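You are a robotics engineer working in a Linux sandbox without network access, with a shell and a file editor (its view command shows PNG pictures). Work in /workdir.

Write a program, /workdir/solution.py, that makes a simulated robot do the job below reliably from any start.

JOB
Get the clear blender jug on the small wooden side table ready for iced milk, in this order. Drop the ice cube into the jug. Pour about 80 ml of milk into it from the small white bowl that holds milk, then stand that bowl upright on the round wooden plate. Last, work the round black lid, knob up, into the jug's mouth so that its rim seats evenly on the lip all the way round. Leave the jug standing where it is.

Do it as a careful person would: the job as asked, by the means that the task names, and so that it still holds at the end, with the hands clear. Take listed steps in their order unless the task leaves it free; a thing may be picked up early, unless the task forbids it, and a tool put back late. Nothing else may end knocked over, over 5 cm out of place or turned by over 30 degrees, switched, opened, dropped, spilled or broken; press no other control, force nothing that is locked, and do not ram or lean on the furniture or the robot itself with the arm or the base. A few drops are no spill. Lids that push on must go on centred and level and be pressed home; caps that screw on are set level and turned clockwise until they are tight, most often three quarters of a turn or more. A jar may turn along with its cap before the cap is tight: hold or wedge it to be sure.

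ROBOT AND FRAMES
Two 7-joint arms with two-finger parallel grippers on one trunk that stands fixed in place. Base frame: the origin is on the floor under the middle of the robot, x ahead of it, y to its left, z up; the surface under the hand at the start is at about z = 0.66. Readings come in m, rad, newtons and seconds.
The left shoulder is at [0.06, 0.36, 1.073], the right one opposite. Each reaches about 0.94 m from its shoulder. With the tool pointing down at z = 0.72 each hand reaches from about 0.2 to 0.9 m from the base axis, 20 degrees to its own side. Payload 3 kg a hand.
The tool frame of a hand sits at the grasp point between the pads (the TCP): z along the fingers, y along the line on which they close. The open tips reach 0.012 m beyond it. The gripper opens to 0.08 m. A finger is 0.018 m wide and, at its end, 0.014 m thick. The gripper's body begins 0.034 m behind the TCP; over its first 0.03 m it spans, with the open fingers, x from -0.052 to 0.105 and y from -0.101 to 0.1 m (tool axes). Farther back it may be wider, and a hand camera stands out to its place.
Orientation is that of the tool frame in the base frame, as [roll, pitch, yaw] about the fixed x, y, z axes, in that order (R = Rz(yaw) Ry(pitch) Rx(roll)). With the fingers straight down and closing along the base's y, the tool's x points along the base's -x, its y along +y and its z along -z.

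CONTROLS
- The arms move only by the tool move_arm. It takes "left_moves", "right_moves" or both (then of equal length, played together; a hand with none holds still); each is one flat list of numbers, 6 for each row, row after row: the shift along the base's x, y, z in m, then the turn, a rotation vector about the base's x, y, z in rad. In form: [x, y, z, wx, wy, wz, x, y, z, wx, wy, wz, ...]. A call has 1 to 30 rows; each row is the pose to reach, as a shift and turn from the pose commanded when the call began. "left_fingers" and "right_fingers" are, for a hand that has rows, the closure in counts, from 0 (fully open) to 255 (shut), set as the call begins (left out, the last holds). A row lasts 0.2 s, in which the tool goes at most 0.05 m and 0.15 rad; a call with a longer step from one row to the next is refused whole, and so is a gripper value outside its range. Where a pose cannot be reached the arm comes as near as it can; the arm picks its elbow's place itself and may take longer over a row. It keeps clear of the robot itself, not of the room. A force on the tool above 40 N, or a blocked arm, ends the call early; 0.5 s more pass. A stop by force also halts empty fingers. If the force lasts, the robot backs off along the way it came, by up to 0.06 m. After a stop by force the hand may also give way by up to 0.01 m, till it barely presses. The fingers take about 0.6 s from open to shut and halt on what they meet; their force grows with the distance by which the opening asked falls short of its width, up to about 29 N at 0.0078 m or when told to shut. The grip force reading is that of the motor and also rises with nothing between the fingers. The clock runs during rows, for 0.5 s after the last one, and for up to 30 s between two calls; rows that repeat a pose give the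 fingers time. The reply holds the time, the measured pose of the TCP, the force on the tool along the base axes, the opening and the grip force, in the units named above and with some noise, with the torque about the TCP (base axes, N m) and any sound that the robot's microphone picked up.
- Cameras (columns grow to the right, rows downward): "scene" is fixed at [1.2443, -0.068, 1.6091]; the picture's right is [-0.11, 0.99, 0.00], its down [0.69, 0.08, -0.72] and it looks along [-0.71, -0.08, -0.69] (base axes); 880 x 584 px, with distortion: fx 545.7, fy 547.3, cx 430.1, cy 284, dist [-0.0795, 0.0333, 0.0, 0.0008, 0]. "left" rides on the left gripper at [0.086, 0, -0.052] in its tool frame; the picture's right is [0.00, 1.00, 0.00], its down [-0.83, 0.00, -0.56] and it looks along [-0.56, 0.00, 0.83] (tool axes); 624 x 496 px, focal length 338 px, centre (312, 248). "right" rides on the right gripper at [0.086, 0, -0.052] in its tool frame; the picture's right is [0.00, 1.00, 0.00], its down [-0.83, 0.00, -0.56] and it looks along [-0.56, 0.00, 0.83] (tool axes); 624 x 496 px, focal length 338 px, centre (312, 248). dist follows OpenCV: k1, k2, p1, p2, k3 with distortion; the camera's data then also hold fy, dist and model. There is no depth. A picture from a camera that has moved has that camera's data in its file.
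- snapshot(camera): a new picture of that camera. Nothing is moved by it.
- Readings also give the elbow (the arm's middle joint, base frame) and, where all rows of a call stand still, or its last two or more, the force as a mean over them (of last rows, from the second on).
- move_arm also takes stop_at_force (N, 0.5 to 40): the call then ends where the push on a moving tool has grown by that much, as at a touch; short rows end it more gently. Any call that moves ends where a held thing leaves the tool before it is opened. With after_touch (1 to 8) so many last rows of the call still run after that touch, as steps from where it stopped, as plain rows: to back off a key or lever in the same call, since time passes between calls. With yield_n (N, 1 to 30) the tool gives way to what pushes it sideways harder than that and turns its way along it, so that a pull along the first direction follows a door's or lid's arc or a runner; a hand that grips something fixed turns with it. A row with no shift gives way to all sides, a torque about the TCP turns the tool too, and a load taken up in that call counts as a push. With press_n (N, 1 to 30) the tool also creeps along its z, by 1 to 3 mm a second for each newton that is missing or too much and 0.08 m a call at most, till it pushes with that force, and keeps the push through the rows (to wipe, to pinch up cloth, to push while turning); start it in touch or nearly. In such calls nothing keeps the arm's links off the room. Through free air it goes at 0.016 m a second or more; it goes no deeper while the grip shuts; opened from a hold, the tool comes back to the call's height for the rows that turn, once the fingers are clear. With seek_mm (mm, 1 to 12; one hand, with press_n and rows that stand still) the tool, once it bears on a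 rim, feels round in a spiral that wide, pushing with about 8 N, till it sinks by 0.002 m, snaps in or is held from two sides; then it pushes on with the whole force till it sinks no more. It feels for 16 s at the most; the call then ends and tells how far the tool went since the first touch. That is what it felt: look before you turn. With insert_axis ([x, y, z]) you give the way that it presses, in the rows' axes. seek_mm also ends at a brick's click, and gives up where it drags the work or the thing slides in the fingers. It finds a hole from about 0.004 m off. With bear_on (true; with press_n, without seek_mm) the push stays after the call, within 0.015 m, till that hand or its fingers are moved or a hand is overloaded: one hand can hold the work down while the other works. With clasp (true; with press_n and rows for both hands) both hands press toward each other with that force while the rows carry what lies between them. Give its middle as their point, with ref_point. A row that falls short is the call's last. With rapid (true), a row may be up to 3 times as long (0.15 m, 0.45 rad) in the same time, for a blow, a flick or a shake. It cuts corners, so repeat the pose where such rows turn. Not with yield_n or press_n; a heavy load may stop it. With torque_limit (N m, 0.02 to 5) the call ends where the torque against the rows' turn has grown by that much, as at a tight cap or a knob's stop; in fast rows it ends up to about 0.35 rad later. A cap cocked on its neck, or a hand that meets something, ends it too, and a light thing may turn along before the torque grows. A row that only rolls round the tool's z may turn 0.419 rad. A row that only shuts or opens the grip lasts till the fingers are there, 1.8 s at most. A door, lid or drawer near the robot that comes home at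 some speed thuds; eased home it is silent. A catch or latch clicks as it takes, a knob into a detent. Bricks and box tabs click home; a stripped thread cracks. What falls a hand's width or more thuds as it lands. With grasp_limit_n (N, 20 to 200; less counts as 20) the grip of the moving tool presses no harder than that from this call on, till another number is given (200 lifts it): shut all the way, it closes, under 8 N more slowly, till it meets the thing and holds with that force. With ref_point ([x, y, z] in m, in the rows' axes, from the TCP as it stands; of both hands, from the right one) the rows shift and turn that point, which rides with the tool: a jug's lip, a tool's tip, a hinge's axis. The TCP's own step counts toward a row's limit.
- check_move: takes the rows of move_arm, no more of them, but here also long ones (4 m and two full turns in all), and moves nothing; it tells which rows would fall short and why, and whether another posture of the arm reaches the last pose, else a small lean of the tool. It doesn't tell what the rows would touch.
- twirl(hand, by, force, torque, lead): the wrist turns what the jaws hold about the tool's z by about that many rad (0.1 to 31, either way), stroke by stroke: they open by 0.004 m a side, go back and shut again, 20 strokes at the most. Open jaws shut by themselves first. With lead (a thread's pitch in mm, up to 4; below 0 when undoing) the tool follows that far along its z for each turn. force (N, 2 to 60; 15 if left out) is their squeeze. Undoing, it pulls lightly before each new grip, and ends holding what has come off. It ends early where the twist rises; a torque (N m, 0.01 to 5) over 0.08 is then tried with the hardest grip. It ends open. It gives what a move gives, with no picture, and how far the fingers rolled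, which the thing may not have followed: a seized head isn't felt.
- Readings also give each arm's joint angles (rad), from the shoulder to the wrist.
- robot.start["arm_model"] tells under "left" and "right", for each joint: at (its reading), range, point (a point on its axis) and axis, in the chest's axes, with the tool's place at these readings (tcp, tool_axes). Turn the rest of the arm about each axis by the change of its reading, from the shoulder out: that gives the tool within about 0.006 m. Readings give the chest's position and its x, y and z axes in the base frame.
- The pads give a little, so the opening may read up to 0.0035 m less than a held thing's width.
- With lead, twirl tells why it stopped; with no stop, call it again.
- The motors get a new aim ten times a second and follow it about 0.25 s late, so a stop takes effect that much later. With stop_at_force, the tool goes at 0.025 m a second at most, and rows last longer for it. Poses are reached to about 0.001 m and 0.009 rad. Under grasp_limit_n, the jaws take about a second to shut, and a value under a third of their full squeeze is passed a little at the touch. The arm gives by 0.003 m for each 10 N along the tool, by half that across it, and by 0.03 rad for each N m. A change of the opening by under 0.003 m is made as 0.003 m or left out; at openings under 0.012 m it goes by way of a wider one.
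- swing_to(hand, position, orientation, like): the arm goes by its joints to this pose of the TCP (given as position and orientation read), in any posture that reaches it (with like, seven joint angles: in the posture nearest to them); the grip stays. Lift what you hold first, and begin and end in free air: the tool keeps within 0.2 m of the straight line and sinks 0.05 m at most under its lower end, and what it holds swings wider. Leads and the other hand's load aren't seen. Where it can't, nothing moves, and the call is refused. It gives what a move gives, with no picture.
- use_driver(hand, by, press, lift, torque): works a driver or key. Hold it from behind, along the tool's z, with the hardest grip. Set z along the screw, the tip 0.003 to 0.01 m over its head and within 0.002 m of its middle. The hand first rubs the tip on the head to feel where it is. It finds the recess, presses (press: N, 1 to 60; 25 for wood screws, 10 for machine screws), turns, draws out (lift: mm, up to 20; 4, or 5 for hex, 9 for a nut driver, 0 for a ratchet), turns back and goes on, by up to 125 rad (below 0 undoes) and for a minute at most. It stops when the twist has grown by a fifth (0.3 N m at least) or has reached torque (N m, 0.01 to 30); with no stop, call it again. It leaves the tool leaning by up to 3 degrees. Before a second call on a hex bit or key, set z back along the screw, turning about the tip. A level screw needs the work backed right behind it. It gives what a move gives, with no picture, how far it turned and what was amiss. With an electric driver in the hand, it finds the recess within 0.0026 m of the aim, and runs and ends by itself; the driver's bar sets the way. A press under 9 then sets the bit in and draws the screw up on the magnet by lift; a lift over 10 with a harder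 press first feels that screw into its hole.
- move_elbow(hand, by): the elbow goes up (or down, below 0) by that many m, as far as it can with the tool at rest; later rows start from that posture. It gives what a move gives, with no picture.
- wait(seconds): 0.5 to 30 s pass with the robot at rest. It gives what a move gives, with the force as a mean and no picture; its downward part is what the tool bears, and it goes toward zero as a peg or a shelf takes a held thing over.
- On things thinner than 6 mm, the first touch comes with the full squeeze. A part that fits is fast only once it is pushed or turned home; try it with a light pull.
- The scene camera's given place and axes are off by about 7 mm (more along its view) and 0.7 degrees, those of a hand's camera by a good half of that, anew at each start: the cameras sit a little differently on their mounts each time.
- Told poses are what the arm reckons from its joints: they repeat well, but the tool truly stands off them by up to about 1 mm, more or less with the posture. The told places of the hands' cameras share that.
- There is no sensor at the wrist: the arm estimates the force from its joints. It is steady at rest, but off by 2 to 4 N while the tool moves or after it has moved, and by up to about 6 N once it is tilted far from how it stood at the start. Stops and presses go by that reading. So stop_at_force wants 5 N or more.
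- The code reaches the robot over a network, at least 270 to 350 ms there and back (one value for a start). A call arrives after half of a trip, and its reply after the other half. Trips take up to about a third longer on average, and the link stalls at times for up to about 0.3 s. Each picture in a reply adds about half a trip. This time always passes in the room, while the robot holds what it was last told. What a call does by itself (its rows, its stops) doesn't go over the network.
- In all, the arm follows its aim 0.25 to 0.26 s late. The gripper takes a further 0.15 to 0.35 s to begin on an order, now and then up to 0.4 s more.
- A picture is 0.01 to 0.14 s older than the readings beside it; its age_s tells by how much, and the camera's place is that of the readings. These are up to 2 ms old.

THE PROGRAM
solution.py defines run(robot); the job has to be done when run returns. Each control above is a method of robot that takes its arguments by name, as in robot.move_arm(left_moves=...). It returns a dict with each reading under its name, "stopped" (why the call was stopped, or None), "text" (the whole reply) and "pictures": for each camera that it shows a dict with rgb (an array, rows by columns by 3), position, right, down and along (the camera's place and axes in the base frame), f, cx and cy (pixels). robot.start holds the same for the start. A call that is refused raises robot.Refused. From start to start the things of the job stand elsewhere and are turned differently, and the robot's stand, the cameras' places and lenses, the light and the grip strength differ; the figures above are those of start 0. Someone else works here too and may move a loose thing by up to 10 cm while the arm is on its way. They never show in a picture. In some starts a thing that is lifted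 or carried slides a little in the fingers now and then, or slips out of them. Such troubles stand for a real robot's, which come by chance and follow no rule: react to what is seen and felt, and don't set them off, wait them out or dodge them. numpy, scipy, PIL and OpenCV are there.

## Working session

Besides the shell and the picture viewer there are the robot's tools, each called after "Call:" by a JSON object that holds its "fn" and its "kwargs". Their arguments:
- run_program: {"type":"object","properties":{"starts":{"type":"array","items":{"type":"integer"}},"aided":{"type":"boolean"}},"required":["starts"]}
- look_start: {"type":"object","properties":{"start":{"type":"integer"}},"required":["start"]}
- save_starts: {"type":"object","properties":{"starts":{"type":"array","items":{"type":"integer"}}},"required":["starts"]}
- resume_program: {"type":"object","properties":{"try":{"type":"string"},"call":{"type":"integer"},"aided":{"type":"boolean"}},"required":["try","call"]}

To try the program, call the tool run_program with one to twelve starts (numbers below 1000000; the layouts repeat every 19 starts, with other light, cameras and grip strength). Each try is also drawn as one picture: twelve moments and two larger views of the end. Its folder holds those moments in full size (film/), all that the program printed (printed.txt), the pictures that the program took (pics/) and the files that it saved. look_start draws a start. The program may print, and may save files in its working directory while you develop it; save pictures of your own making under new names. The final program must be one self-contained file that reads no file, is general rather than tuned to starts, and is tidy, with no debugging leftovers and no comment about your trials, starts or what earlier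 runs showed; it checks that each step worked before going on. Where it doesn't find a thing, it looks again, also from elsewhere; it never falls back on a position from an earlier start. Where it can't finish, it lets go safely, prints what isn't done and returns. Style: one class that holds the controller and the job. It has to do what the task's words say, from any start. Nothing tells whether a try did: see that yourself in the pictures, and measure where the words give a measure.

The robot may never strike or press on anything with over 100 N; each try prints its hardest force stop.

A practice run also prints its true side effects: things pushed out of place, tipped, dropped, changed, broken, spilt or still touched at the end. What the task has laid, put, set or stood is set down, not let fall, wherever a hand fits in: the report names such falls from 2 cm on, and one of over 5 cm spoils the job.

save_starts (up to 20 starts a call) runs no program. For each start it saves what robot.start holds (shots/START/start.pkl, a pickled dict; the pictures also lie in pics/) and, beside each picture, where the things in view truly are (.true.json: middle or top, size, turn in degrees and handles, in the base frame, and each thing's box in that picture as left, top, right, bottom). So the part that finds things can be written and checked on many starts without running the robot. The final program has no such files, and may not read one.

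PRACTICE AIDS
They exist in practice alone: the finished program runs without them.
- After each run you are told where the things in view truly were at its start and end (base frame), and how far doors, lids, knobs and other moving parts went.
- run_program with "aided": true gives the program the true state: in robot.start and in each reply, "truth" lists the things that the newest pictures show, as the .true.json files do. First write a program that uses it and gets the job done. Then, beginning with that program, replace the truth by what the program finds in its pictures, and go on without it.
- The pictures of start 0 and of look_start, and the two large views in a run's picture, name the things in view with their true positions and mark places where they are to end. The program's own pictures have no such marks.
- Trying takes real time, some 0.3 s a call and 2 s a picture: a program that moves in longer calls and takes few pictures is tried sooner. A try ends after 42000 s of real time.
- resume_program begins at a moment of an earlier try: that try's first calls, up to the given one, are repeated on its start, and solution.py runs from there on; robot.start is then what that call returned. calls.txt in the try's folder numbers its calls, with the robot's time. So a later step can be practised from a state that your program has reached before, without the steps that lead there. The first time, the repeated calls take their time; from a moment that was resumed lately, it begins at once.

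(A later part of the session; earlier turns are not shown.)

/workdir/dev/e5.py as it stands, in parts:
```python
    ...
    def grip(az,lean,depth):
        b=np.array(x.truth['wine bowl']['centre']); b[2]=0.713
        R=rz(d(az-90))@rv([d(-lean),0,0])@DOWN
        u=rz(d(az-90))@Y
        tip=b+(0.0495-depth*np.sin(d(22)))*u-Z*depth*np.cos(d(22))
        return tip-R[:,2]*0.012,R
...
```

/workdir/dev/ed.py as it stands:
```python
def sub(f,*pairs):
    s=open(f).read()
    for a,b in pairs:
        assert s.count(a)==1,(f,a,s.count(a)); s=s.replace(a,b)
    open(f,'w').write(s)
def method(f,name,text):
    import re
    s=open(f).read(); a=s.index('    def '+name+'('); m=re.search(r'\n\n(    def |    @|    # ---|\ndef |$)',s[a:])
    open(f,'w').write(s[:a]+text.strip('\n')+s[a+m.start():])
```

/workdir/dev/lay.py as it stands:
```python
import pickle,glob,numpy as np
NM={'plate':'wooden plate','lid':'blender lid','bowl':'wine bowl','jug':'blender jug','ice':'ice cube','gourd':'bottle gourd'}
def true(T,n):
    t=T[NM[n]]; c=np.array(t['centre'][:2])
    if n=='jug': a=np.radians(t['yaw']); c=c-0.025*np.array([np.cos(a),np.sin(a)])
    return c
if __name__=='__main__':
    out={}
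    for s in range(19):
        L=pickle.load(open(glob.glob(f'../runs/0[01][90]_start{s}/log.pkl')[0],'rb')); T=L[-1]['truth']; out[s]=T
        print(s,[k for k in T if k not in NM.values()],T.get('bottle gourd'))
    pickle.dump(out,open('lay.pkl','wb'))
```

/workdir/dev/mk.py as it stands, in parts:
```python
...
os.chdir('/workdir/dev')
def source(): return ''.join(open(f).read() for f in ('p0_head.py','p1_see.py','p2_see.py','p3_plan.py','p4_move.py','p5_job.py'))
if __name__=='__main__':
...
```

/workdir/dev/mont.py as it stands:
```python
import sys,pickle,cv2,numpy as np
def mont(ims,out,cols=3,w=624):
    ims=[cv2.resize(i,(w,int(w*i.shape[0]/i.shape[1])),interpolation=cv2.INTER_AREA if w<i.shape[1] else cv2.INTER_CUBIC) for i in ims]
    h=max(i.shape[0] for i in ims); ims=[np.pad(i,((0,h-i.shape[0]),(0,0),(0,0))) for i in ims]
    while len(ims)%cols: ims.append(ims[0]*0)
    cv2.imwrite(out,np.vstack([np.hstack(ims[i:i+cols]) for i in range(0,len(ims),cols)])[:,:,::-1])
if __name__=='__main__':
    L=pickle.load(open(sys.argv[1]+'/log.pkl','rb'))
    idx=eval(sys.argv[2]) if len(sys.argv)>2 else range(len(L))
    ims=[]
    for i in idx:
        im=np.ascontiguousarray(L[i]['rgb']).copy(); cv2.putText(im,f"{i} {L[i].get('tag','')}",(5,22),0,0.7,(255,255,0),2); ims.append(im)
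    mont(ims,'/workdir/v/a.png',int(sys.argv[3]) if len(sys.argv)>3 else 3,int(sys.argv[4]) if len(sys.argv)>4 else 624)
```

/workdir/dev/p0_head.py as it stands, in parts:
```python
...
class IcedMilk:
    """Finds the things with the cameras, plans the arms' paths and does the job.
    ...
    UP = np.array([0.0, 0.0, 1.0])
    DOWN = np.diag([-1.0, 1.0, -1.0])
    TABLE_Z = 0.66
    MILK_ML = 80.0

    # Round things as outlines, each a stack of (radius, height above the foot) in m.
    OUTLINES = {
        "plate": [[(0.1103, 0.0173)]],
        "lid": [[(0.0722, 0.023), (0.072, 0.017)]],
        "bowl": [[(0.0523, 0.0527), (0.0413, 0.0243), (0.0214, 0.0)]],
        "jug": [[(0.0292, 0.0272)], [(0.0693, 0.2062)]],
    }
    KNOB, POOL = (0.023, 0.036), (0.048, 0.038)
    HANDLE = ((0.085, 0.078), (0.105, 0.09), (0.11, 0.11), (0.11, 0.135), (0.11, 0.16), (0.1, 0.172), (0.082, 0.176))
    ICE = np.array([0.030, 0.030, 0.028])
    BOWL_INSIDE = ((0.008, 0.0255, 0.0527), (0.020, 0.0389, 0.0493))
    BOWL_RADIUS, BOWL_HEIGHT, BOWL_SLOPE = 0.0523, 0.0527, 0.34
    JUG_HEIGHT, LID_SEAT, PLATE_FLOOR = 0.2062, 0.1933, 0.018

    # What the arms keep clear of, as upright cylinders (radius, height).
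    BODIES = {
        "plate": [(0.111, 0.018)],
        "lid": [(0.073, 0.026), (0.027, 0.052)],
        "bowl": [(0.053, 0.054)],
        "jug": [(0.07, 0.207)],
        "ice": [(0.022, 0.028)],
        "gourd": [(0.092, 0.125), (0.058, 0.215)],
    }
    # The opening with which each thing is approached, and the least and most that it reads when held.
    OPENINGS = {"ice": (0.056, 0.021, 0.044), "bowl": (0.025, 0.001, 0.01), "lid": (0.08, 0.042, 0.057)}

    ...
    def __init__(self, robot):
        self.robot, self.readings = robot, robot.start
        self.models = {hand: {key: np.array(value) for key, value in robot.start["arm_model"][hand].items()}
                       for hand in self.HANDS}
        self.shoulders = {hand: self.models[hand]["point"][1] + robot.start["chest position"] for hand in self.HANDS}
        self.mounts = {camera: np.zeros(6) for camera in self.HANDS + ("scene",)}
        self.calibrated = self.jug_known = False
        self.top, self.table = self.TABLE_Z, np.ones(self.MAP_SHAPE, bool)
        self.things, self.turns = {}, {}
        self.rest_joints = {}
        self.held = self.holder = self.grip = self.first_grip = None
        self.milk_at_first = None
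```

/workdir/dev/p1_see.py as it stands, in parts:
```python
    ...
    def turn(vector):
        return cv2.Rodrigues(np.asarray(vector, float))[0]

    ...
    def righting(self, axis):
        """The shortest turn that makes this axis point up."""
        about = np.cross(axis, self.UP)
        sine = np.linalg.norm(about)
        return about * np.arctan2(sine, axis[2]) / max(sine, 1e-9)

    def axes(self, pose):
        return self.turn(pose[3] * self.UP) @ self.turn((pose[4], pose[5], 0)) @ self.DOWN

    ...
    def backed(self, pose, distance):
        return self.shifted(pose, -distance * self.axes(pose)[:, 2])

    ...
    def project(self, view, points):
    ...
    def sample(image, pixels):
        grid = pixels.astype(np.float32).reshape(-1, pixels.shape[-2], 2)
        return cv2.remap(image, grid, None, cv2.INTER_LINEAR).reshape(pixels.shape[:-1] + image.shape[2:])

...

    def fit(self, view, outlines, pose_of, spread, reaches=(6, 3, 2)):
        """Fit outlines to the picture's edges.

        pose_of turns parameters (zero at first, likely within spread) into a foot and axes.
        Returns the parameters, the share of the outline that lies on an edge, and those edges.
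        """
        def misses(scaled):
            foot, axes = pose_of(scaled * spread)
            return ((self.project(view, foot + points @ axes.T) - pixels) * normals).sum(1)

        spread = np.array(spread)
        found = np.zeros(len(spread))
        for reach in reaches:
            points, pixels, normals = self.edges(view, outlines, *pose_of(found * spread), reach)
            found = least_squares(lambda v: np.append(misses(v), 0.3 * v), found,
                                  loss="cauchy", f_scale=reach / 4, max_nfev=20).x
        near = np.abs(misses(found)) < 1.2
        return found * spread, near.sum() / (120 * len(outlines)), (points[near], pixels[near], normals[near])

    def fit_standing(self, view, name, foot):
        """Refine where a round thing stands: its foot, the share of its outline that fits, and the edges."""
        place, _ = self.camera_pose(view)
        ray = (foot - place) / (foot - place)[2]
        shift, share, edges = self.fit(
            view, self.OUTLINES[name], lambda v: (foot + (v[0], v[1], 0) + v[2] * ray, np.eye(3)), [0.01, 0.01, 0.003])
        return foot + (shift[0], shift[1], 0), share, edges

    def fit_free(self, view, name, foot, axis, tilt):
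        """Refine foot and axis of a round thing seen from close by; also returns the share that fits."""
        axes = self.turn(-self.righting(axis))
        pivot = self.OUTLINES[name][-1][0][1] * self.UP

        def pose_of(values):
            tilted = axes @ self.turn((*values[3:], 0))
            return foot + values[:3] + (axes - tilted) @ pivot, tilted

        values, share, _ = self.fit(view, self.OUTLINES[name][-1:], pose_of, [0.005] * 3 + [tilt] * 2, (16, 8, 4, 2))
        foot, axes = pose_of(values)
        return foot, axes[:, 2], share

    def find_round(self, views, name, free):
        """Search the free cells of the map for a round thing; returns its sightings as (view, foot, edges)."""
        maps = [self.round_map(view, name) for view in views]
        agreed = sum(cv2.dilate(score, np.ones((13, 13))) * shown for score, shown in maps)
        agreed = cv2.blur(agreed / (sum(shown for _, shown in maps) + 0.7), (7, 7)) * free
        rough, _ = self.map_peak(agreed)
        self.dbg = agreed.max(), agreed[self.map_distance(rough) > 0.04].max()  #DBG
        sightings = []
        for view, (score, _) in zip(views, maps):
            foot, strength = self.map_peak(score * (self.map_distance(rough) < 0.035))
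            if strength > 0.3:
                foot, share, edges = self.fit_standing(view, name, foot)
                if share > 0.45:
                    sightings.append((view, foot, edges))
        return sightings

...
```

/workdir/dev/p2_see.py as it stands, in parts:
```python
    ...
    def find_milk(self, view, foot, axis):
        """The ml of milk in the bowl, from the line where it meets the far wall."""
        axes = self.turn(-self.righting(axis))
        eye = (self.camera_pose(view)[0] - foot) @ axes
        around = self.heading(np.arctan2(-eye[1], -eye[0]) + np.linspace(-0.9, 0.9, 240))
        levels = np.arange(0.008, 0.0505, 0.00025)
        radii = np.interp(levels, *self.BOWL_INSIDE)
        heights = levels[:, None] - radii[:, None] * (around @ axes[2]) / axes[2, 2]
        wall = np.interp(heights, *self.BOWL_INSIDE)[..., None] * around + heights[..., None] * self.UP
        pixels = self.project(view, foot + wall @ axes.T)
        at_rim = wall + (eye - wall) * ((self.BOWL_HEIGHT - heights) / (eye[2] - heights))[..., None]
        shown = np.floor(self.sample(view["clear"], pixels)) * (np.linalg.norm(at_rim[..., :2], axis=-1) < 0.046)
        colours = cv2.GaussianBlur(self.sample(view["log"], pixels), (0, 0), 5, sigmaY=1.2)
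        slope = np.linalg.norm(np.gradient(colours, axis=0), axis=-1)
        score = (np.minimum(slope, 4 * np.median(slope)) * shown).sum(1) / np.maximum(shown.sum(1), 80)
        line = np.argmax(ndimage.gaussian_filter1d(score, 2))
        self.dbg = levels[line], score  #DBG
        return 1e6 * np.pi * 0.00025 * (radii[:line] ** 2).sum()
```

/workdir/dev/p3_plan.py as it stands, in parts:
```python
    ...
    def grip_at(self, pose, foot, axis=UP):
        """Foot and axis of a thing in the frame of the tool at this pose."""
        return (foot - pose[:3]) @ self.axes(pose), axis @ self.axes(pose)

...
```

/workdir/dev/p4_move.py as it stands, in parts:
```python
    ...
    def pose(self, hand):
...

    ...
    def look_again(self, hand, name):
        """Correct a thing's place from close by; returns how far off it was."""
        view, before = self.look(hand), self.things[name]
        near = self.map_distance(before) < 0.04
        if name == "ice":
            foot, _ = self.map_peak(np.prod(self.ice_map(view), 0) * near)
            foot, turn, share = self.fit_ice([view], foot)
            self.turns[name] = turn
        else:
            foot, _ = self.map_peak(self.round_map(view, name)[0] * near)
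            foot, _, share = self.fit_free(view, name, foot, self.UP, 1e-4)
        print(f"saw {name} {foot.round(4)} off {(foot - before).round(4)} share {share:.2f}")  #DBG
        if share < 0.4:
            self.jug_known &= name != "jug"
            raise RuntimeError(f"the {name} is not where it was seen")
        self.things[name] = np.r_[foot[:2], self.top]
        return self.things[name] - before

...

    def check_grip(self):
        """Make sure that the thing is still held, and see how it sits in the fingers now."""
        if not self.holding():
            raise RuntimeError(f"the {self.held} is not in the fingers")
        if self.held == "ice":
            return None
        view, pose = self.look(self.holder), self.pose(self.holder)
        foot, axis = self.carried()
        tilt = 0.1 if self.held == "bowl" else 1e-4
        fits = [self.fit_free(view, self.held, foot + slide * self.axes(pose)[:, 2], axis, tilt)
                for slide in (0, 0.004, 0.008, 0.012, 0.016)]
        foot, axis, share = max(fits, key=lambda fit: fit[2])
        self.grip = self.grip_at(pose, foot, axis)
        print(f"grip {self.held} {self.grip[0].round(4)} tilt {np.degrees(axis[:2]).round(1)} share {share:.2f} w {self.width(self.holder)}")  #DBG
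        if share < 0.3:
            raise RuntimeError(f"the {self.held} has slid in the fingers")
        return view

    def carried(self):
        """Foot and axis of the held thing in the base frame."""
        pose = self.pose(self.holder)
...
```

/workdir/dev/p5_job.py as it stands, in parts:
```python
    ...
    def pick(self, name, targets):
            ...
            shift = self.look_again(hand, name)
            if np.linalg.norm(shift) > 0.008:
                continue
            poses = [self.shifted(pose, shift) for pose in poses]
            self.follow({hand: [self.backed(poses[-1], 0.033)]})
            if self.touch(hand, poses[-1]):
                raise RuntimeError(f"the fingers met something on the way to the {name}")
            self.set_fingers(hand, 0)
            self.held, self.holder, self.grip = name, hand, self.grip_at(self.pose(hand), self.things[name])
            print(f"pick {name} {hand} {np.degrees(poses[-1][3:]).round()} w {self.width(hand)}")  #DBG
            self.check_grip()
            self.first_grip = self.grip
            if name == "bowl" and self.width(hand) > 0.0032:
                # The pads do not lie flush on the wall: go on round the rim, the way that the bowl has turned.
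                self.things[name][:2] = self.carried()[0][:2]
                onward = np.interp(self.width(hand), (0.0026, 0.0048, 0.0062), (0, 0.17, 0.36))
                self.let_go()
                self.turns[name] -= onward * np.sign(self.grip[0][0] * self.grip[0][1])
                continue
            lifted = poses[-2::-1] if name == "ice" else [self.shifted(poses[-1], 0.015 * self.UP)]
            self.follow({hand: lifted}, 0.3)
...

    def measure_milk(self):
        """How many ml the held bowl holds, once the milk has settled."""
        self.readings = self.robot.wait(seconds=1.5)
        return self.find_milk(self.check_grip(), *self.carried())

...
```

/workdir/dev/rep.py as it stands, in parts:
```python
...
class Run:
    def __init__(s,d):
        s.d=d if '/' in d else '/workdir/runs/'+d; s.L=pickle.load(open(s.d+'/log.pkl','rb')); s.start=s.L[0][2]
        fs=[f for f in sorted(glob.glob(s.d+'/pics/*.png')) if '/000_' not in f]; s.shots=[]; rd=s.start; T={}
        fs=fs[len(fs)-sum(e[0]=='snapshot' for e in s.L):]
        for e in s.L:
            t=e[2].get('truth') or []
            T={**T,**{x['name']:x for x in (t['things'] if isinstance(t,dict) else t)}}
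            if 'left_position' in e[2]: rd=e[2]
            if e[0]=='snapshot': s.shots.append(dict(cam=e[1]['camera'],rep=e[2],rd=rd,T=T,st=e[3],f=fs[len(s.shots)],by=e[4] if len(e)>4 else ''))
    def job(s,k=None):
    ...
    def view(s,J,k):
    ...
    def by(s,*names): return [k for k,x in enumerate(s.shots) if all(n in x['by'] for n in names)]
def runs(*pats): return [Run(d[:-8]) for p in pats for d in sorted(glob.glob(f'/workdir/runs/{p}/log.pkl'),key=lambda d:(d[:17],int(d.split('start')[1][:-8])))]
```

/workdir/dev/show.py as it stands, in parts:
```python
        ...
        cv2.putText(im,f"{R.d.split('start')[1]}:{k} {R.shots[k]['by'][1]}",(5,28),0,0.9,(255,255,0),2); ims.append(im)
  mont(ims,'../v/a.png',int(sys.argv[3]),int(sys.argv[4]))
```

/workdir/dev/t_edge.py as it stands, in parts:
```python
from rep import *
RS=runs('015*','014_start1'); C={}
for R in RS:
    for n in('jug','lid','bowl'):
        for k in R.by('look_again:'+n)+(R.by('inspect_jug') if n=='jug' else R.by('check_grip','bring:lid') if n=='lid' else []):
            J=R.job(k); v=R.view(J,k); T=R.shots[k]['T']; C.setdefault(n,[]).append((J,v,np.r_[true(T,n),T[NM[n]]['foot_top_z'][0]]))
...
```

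View /workdir/v/a.png

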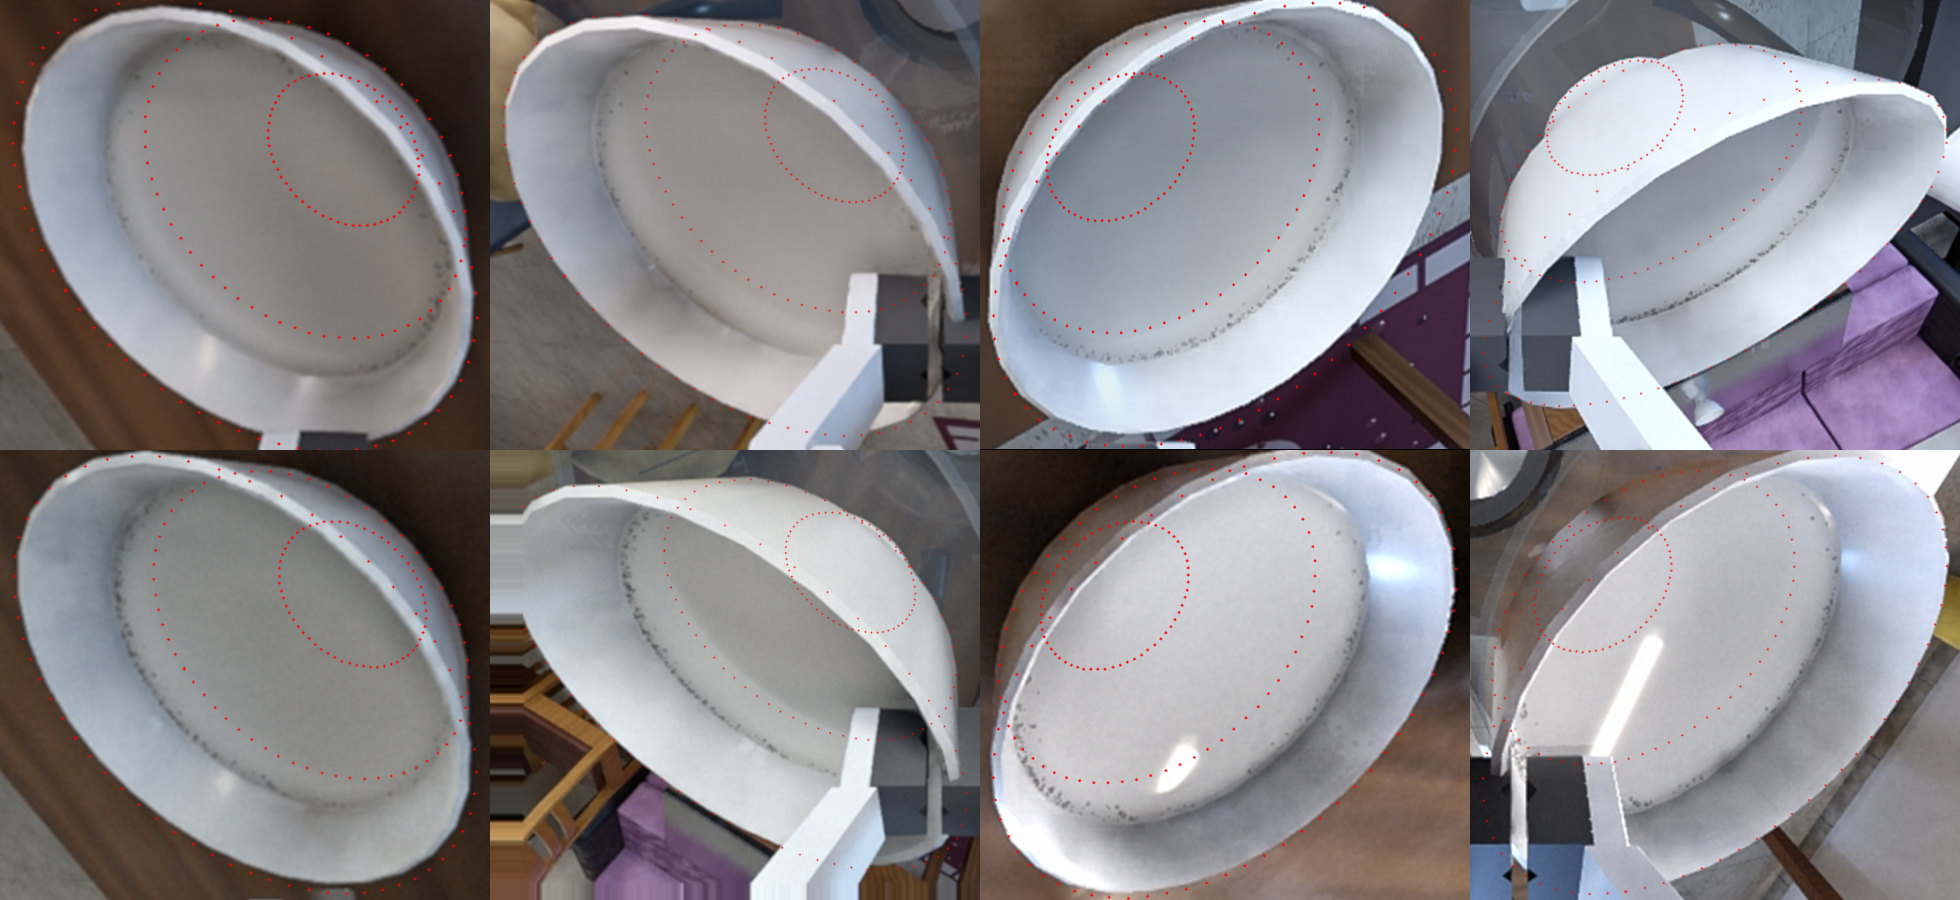

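```bash
cd /workdir/dev && cat > t_dims2.py <<'E'
from rep import *
RS=runs(*sys.argv[1].split(',')); D=[]
print({n:RS[0].shots[6]['T'][NM[n]]['size'] for n in NM})
rings=[(n,r) for n,o in IcedMilk.OUTLINES.items() for oo in o for r in oo]
for R in RS:
    obs=[]; k0=R.by('look_again:ice')[0]; mounts=R.job(k0).mounts
    todo=[(k,n) for k in range(k0) for n in IcedMilk.OUTLINES]+[(k,n) for n in('bowl','lid','plate') for k in R.by('look_again:'+n)]+[(k,'jug') for k in R.by('look_again:jug')[:1]]
    for k,n in todo:
        J=R.job(k); J.mounts=dict(mounts); v=R.view(J,k); t=np.r_[true(R.shots[max(k,k0-1)]['T'],n),0.66]
        for o in J.OUTLINES[n]:
            x,sh,(P,px,N)=J.fit(v,[o],lambda x:(t+x,np.eye(3)),[0.003]*3,(8,4,2) if k>5 else (4,2))
            if sh>0.55: obs.append(({q:v[q] for q in('camera','position','right','down','along','f','cx','cy')},t,P,px,N,np.array([[i for i,(nn,r) in enumerate(rings) if nn==n and abs(r[1]-p[2])<1e-6][0] for p in P]),k>5))
    D.append((obs,np.r_[mounts['left'],mounts['right']]))
def res(obs,g,m,split=False):
    J.mounts['left']=m[:6]; J.mounts['right']=m[6:]; out=[m/np.tile([0.003]*3+[0.006]*3,2)*3]; G=g[:-4].reshape(-1,2); names=list(J.OUTLINES)
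    for v,t,P,px,N,I,near in obs:
        Q=P.copy(); Q[:,:2]*=1+(G[I,0]/np.hypot(P[:,0],P[:,1]))[:,None]; Q[:,2]+=G[I,1]
        d=np.linalg.norm(t+Q.mean(0)-v['position'])
        out.append((((J.project(v,t+Q)-px)*N).sum(1)+1000*g[-4:][names.index(rings[I[0]][0])])*min(1,d/0.35))
    return np.concatenate(out)
g=np.zeros(2*len(rings)+4); M=[m.copy() for _,m in D]; n=len(g)
for it in range(6):
    H=np.eye(n)/0.001**2; b=-g/0.001**2; keep=[]
    for (obs,_),m in zip(D,M):
        x=np.r_[g,m]; f=lambda x:res(obs,x[:n],x[n:]); r=f(x)
        Jm=np.array([(f(x+1e-6*e)-r)/1e-6 for e in np.eye(len(x))]).T; w=1/(1+(r/1.0)**2); w[:12]=1
        A=Jm.T@(Jm*w[:,None]); bb=-Jm.T@(w*r); Ai=np.linalg.inv(A[n:,n:])
        H+=A[:n,:n]-A[:n,n:]@Ai@A[n:,:n]; b+=bb[:n]-A[:n,n:]@Ai@bb[n:]; keep.append((Ai,A[n:,:n],bb[n:],r[12:].std()))
    dg=np.linalg.solve(H,b); g+=dg
    for m,k in zip(M,keep): m+=k[0]@(k[2]-k[1]@dg)
for k,(nn,r) in enumerate(rings): print(nn,r,(np.array(r)+g[2*k:2*k+2]).round(4))
print('edge bias px',(g[-4:]*1000).round(2))
for m,(_,m0),k in list(zip(M,D,keep))[:6]: print((m*1000).round(1),'online-this',((m0-m)*1000).round(1),round(k[3],2))
E=np.array([m0-m for m,(_,m0) in zip(M,D)]).reshape(-1,6)*1000; print(np.reshape(M,(-1,6)).mean(0).round(4),E.mean(0).round(2),E.std(0).round(2))
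E
python3 t_dims2.py "015*"
```

```text
{'plate': [0.22, 0.22, 0.018], 'lid': [0.148, 0.144, 0.039], 'bowl': [0.104, 0.104, 0.053], 'jug': [0.19, 0.136, 0.205], 'ice': [0.03, 0.03, 0.028], 'gourd': [0.17, 0.17, 0.21]}
plate (0.1103, 0.0173) [0.1101 0.0169]
lid (0.0722, 0.023) [0.0741 0.021 ]
lid (0.072, 0.017) [0.074 0.014]
bowl (0.0523, 0.0527) [0.052 0.052]
bowl (0.0413, 0.0243) [0.0411 0.024 ]
bowl (0.0214, 0.0) [ 0.0212 -0.0004]
jug (0.0292, 0.0272) [0.0284 0.0253]
jug (0.0693, 0.2062) [0.07   0.2045]
edge bias px [ 0.   -0.52  0.19  0.01]
[ 1.3 -0.4 -3.   0.2  5.9 -0.2 -5.5  3.7 -7.4 -1.3 -3.5 -8. ] online-this [-1.  -1.5  0.3 -2.3  1.3  0.2 -0.9 -0.4  1.2 -0.9  2.   0. ] 0.66
[ 0.8  3.8  5.2  4.5  2.  -1.7  3.3  0.4  2.8  3.2  1.6  6. ] online-this [ 0.7 -0.7  0.6 -1.1 -1.5 -1.5 -1.  -1.4  0.4 -2.2  1.5 -0.4] 0.81
[-1.9  0.5 -1.3  3.5  4.1 -4.   0.7 -1.9  5.8 -0.2  0.8 -0.1] online-this [-0.1 -0.4  0.4 -0.6 -0.6  0.2 -1.  -1.1  0.2 -2.   1.8 -0.1] 0.53
[-2.6 -0.4 -1.  -0.1  2.4  1.  -1.7 -0.8  5.6  7.5 -0.4  8.8] online-this [-0.3 -1.3 -1.5 -2.3  0.1  0.9 -0.1 -0.5 -1.4 -0.4 -0.7  0.6] 0.61
[-0.0007  0.0006  0.0008  0.0022  0.0016  0.0002] [-0.46 -0.91  0.04 -1.49  0.49 -0.01] [0.57 0.44 0.89 0.75 1.23 0.69]
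```

```bash
cd /workdir/dev && python3 - <<'E'
from ed import *
sub('p0_head.py',('(0.1103, 0.0173)','(0.11, 0.0173)'),('(0.0722, 0.023), (0.072, 0.017)','(0.0737, 0.021), (0.0737, 0.014)'),
 ('(0.0523, 0.0527), (0.0413, 0.0243), (0.0214, 0.0)','(0.052, 0.0524), (0.0412, 0.0243), (0.0213, 0.0)'),('(0.0292, 0.0272)], [(0.0693, 0.2062)','(0.0285, 0.026)], [(0.07, 0.205)'),
 ('0.0523, 0.0527, 0.34','0.052, 0.0524, 0.34'),('= 0.2062,','= 0.205,'),('(0.073, 0.026)','(0.075, 0.026)'),('self.grip = self.first_grip = None','self.grip = self.first_grip = self.slide = None'))
method('p1_see.py','fit_standing','''
    def fit_standing(self, view, outlines, foot):
        """Refine where a round thing stands: its foot, the share of its outline that fits, and the edges."""
        distance = np.linalg.norm(foot + outlines[-1][0][1] * self.UP - view["position"])
        reaches = (12, 6, 3, 2) if distance < 0.3 else (6, 3, 2)
        shift, share, edges = self.fit(view, outlines, lambda v: (foot + v, np.eye(3)), [0.01, 0.01, 0.0005], reaches)
        return foot + shift, share, edges
''')
method('p1_see.py','fit_free','''
    def fit_held(self, view, pose, slide):
        """Refine how far the held thing has shifted and turned in the tool frame since it was taken.

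        Returns the share of its outline that fits, that slide, and the thing's foot and axes.
        """
        def pose_of(change):
            moved = self.axes(pose) @ self.turn((*(slide + change)[3:], 0))
            foot = pose[:3] + self.axes(pose) @ (slide + change)[:3] + moved @ self.first_grip[0]
            return foot, self.turn(-self.righting(moved @ self.first_grip[1]))

        spread = [0.002, 0.0002, 0.002] + ([0.003, 0.02] if self.held == "bowl" else [0.0003, 0.0006])
        change, share, _ = self.fit(view, self.OUTLINES[self.held], pose_of, spread, (16, 8, 4, 3))
        return share, slide + change, *pose_of(change)
''')
sub('p1_see.py',('spread, reaches=(6, 3, 2))','spread, reaches)'),('< 1.2\n','< 0.6 * reaches[-1]\n'),('self.fit_standing(view, name, foot)','self.fit_standing(view, self.OUTLINES[name], foot)'))
sub('p4_move.py',('foot, _, share = self.fit_free(view, name, foot, self.UP, 1e-4)','foot, share, _ = self.fit_standing(view, self.OUTLINES[name][-1:], foot)'),
('''        foot, axis = self.carried()
        tilt = 0.1 if self.held == "bowl" else 1e-4
        fits = [self.fit_free(view, self.held, foot + slide * self.axes(pose)[:, 2], axis, tilt)
                for slide in (0, 0.004, 0.008, 0.012, 0.016)]
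        foot, axis, share = max(fits, key=lambda fit: fit[2])
        self.grip = self.grip_at(pose, foot, axis)
''','''        fits = [self.fit_held(view, pose, self.slide * (1, 0, 1, 0, 1) + (0, 0, further, 0, 0))
                for further in (0, 0.004, 0.008, 0.012)]
        share, self.slide, foot, axes = max(fits, key=lambda fit: fit[0])
        self.grip = self.grip_at(pose, foot, axes[:, 2])
'''),('{self.grip[0].round(4)} tilt {np.degrees(axis[:2]).round(1)}','{(self.slide * [1e3, 1e3, 1e3, 57, 57]).round(1)}'))
sub('p5_job.py',('''            self.held, self.holder, self.grip = name, hand, self.grip_at(self.pose(hand), self.things[name])
''','''            self.held, self.holder, self.slide = name, hand, np.zeros(5)
            self.grip = self.first_grip = self.grip_at(poses[-1], self.things[name])
'''),('''            self.first_grip = self.grip
''',''))
from rep import *
for R in runs('015*','014_start1'):
    sl=np.zeros(5); print(R.d)
    for k in R.by('check_grip'):
        J=R.job(k); R.view(J,k); J.slide=sl; s=-np.sign(J.grip[0][1])
        J.first_grip=J.grip_at(J.backed(np.r_[0,0.0495*s,0.0527,0,-s*0.34,0],-0.004) if J.held=='bowl' else np.r_[0,0,0.0425,0,0,0],np.zeros(3))
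        v=J.check_grip(); sl=J.slide
        if 'measure_milk' in R.shots[k]['by']: print('      milk',J.find_milk(v,*J.carried()),J.dbg[0])
E
```

```text
/workdir/runs/015_start0
grip bowl [ 2.8  2.1  1.9  0.4 -1.2] share 0.70 w 0.0026
grip bowl [ 3.3  2.   5.5  0.2 -1.9] share 0.69 w 0.0026
grip bowl [ 3.6  2.1  5.6  0.2 -2.7] share 0.70 w 0.0026
      milk 101.12464599243589 0.035500000000000025
grip bowl [ 2.9  0.6  9.5  1.  -3.7] share 0.70 w 0.0026
      milk 20.358593249153067 0.01800000000000001
grip bowl [ 3.5  2.   6.2  0.3 -2.8] share 0.69 w 0.0026
grip bowl [ 4.2  2.1  4.6  0.  -2.5] share 0.69 w 0.0026
grip bowl [ 3.6  2.   8.7  0.2 -3.4] share 0.70 w 0.0026
grip bowl [ 3.9  1.6 13.7 -0.5 -4.5] share 0.71 w 0.0022
/workdir/runs/015_start5
grip bowl [-7.1 -3.3  2.9  0.1  2.8] share 0.68 w 0.0034
grip bowl [-7.9 -3.8  5.4 -0.6  5.5] share 0.69 w 0.0027
grip bowl [-7.9 -3.8  5.4 -0.4  5.6] share 0.68 w 0.0027
      milk 111.29512309806127 0.037250000000000026
grip bowl [-7.2 -4.5 16.5  1.4 10.8] share 0.71 w 0.0023
      milk 31.100484715338133 0.021250000000000012
grip bowl [-8.  -3.6 16.2  0.7 11.8] share 0.72 w 0.0023
      milk 1.6573369942251714 0.009250000000000001
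grip bowl [-3.8 -4.1 10.2  4.9 12.5] share 0.62 w 0.0021
      milk 96.86227334087901 0.034750000000000024
/workdir/runs/015_start9
grip bowl [ 3.5  1.8  0.1  0.1 -1. ] share 0.55 w 0.0026
grip bowl [ 3.1  2.   1.5  0.4 -1.5] share 0.56 w 0.0026
grip bowl [ 3.3  1.9  1.1  0.3 -1.5] share 0.56 w 0.0026
      milk 94.05253893932644 0.034250000000000023
grip bowl [ 3.5  2.2  0.8  0.2 -1.3] share 0.57 w 0.0026
      milk 9.588969766517517 0.013750000000000005
grip bowl [ 3.8  1.5  1.2  0.2 -1.5] share 0.57 w 0.0026
grip bowl [ 2.8  1.9  2.6  1.1 -2.1] share 0.57 w 0.0026
grip bowl [ 3.4  1.5  1.3  0.6 -1.6] share 0.57 w 0.0026
grip bowl [ 3.6  1.6  0.3  0.1 -1.2] share 0.55 w 0.0026
/workdir/runs/015_start12
grip bowl [ 4.5 -4.  -0.6 -1.  -1.5] share 0.52 w 0.0027
grip bowl [ 6.  -4.2 11.   0.2 -4.9] share 0.68 w 0.0025
grip bowl [ 4.5 -4.4 10.8 -0.2 -3.8] share 0.64 w 0.0025
      milk 111.29512309806127 0.037250000000000026
grip bowl [ 6.2 -3.7  9.3 -1.3 -4.3] share 0.68 w 0.0023
      milk 5.661144856680745 0.011750000000000003
grip bowl [ 6.3 -3.3 10.5 -0.3 -4.7] share 0.62 w 0.0022
      milk 1.3083324397896354 0.009000000000000001
grip bowl [ 6.2 -3.7 11.3 -2.8 -5. ] share 0.62 w 0.0022
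      milk 1.6573369942251714 0.009250000000000001
grip bowl [ 6.2 -3.3 13.6 -3.3 -6. ] share 0.65 w 0.0022
      milk 1.3083324397896354 0.009000000000000001
/workdir/runs/014_start1
```

```bash
cd /workdir/dev && python3 - <<'E'
from ed import *
sub('p1_see.py',('[0.002, 0.0002, 0.002]','[0.002, 0.0005, 0.002]'))
sub('p3_plan.py',('0.0495','0.0477'))
sub('p2_see.py',('self.dbg = levels[line], score','self.dbg = levels[line], score, self.sample(view["rgb"], pixels), shown'))
sub('p4_move.py',('''        share, self.slide, foot, axes = max(fits, key=lambda fit: fit[0])
''','''        share, self.slide, foot, axes = self.fit_held(view, pose, max(fits, key=lambda fit: fit[0])[1])
'''))
open('rep.py','a').write('''
def milkpic(J,txt):
    lv,sc,im,sh=J.dbg; im=im.astype('f'); m=np.median(im[sh>0],0); im=np.clip((im-m)*3+128,0,255)*(0.5+0.5*sh[...,None])
    im=np.pad(im[::-1].astype('u1'),((0,0),(0,60),(0,0))); im=cv2.resize(im,None,fx=1.3,fy=2); H=im.shape[0]
    cv2.polylines(im,[np.c_[312+75*np.maximum(sc,0)/sc.max(),H-1-2*np.arange(len(sc))].astype('i4')],False,(0,255,0))
    y=int(H-1-(lv-0.008)*8000); cv2.line(im,(0,y),(25,y),(255,0,0)); cv2.line(im,(290,y),(330,y),(255,0,0)); cv2.putText(im,txt+' %.1f'%(lv*1000),(5,H-8),0,0.6,(255,255,0),2); return im
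''')
from rep import *
import io,contextlib
ims=[]
for R in runs('015*'):
    sl=np.zeros(5)
    for k in R.by('look_again:bowl')[-2:]:
        J=R.job(k); v=R.view(J,k); f,sh,_=J.fit_standing(v,J.OUTLINES['bowl'],J.things['bowl']); ml=J.find_milk(v,f,J.UP); ims.append(milkpic(J,R.d[-2:]+' table %.0f'%ml))
    for k in R.by('check_grip')[:4]:
        J=R.job(k); R.view(J,k); J.slide=sl; s=-np.sign(J.grip[0][1])
        J.first_grip=J.grip_at(J.backed(np.r_[0,0.0477*s,0.0527,0,-s*0.34,0],-0.004),np.zeros(3))
        with contextlib.redirect_stdout(io.StringIO()): v=J.check_grip(); sl=J.slide
        if 'measure_milk' in R.shots[k]['by']: ml=J.find_milk(v,*J.carried()); ims.append(milkpic(J,R.d[-2:]+' hand %.0f'%ml))
mont(ims,'../v/a.png',5,390)
E
```

```text
(no output)
```

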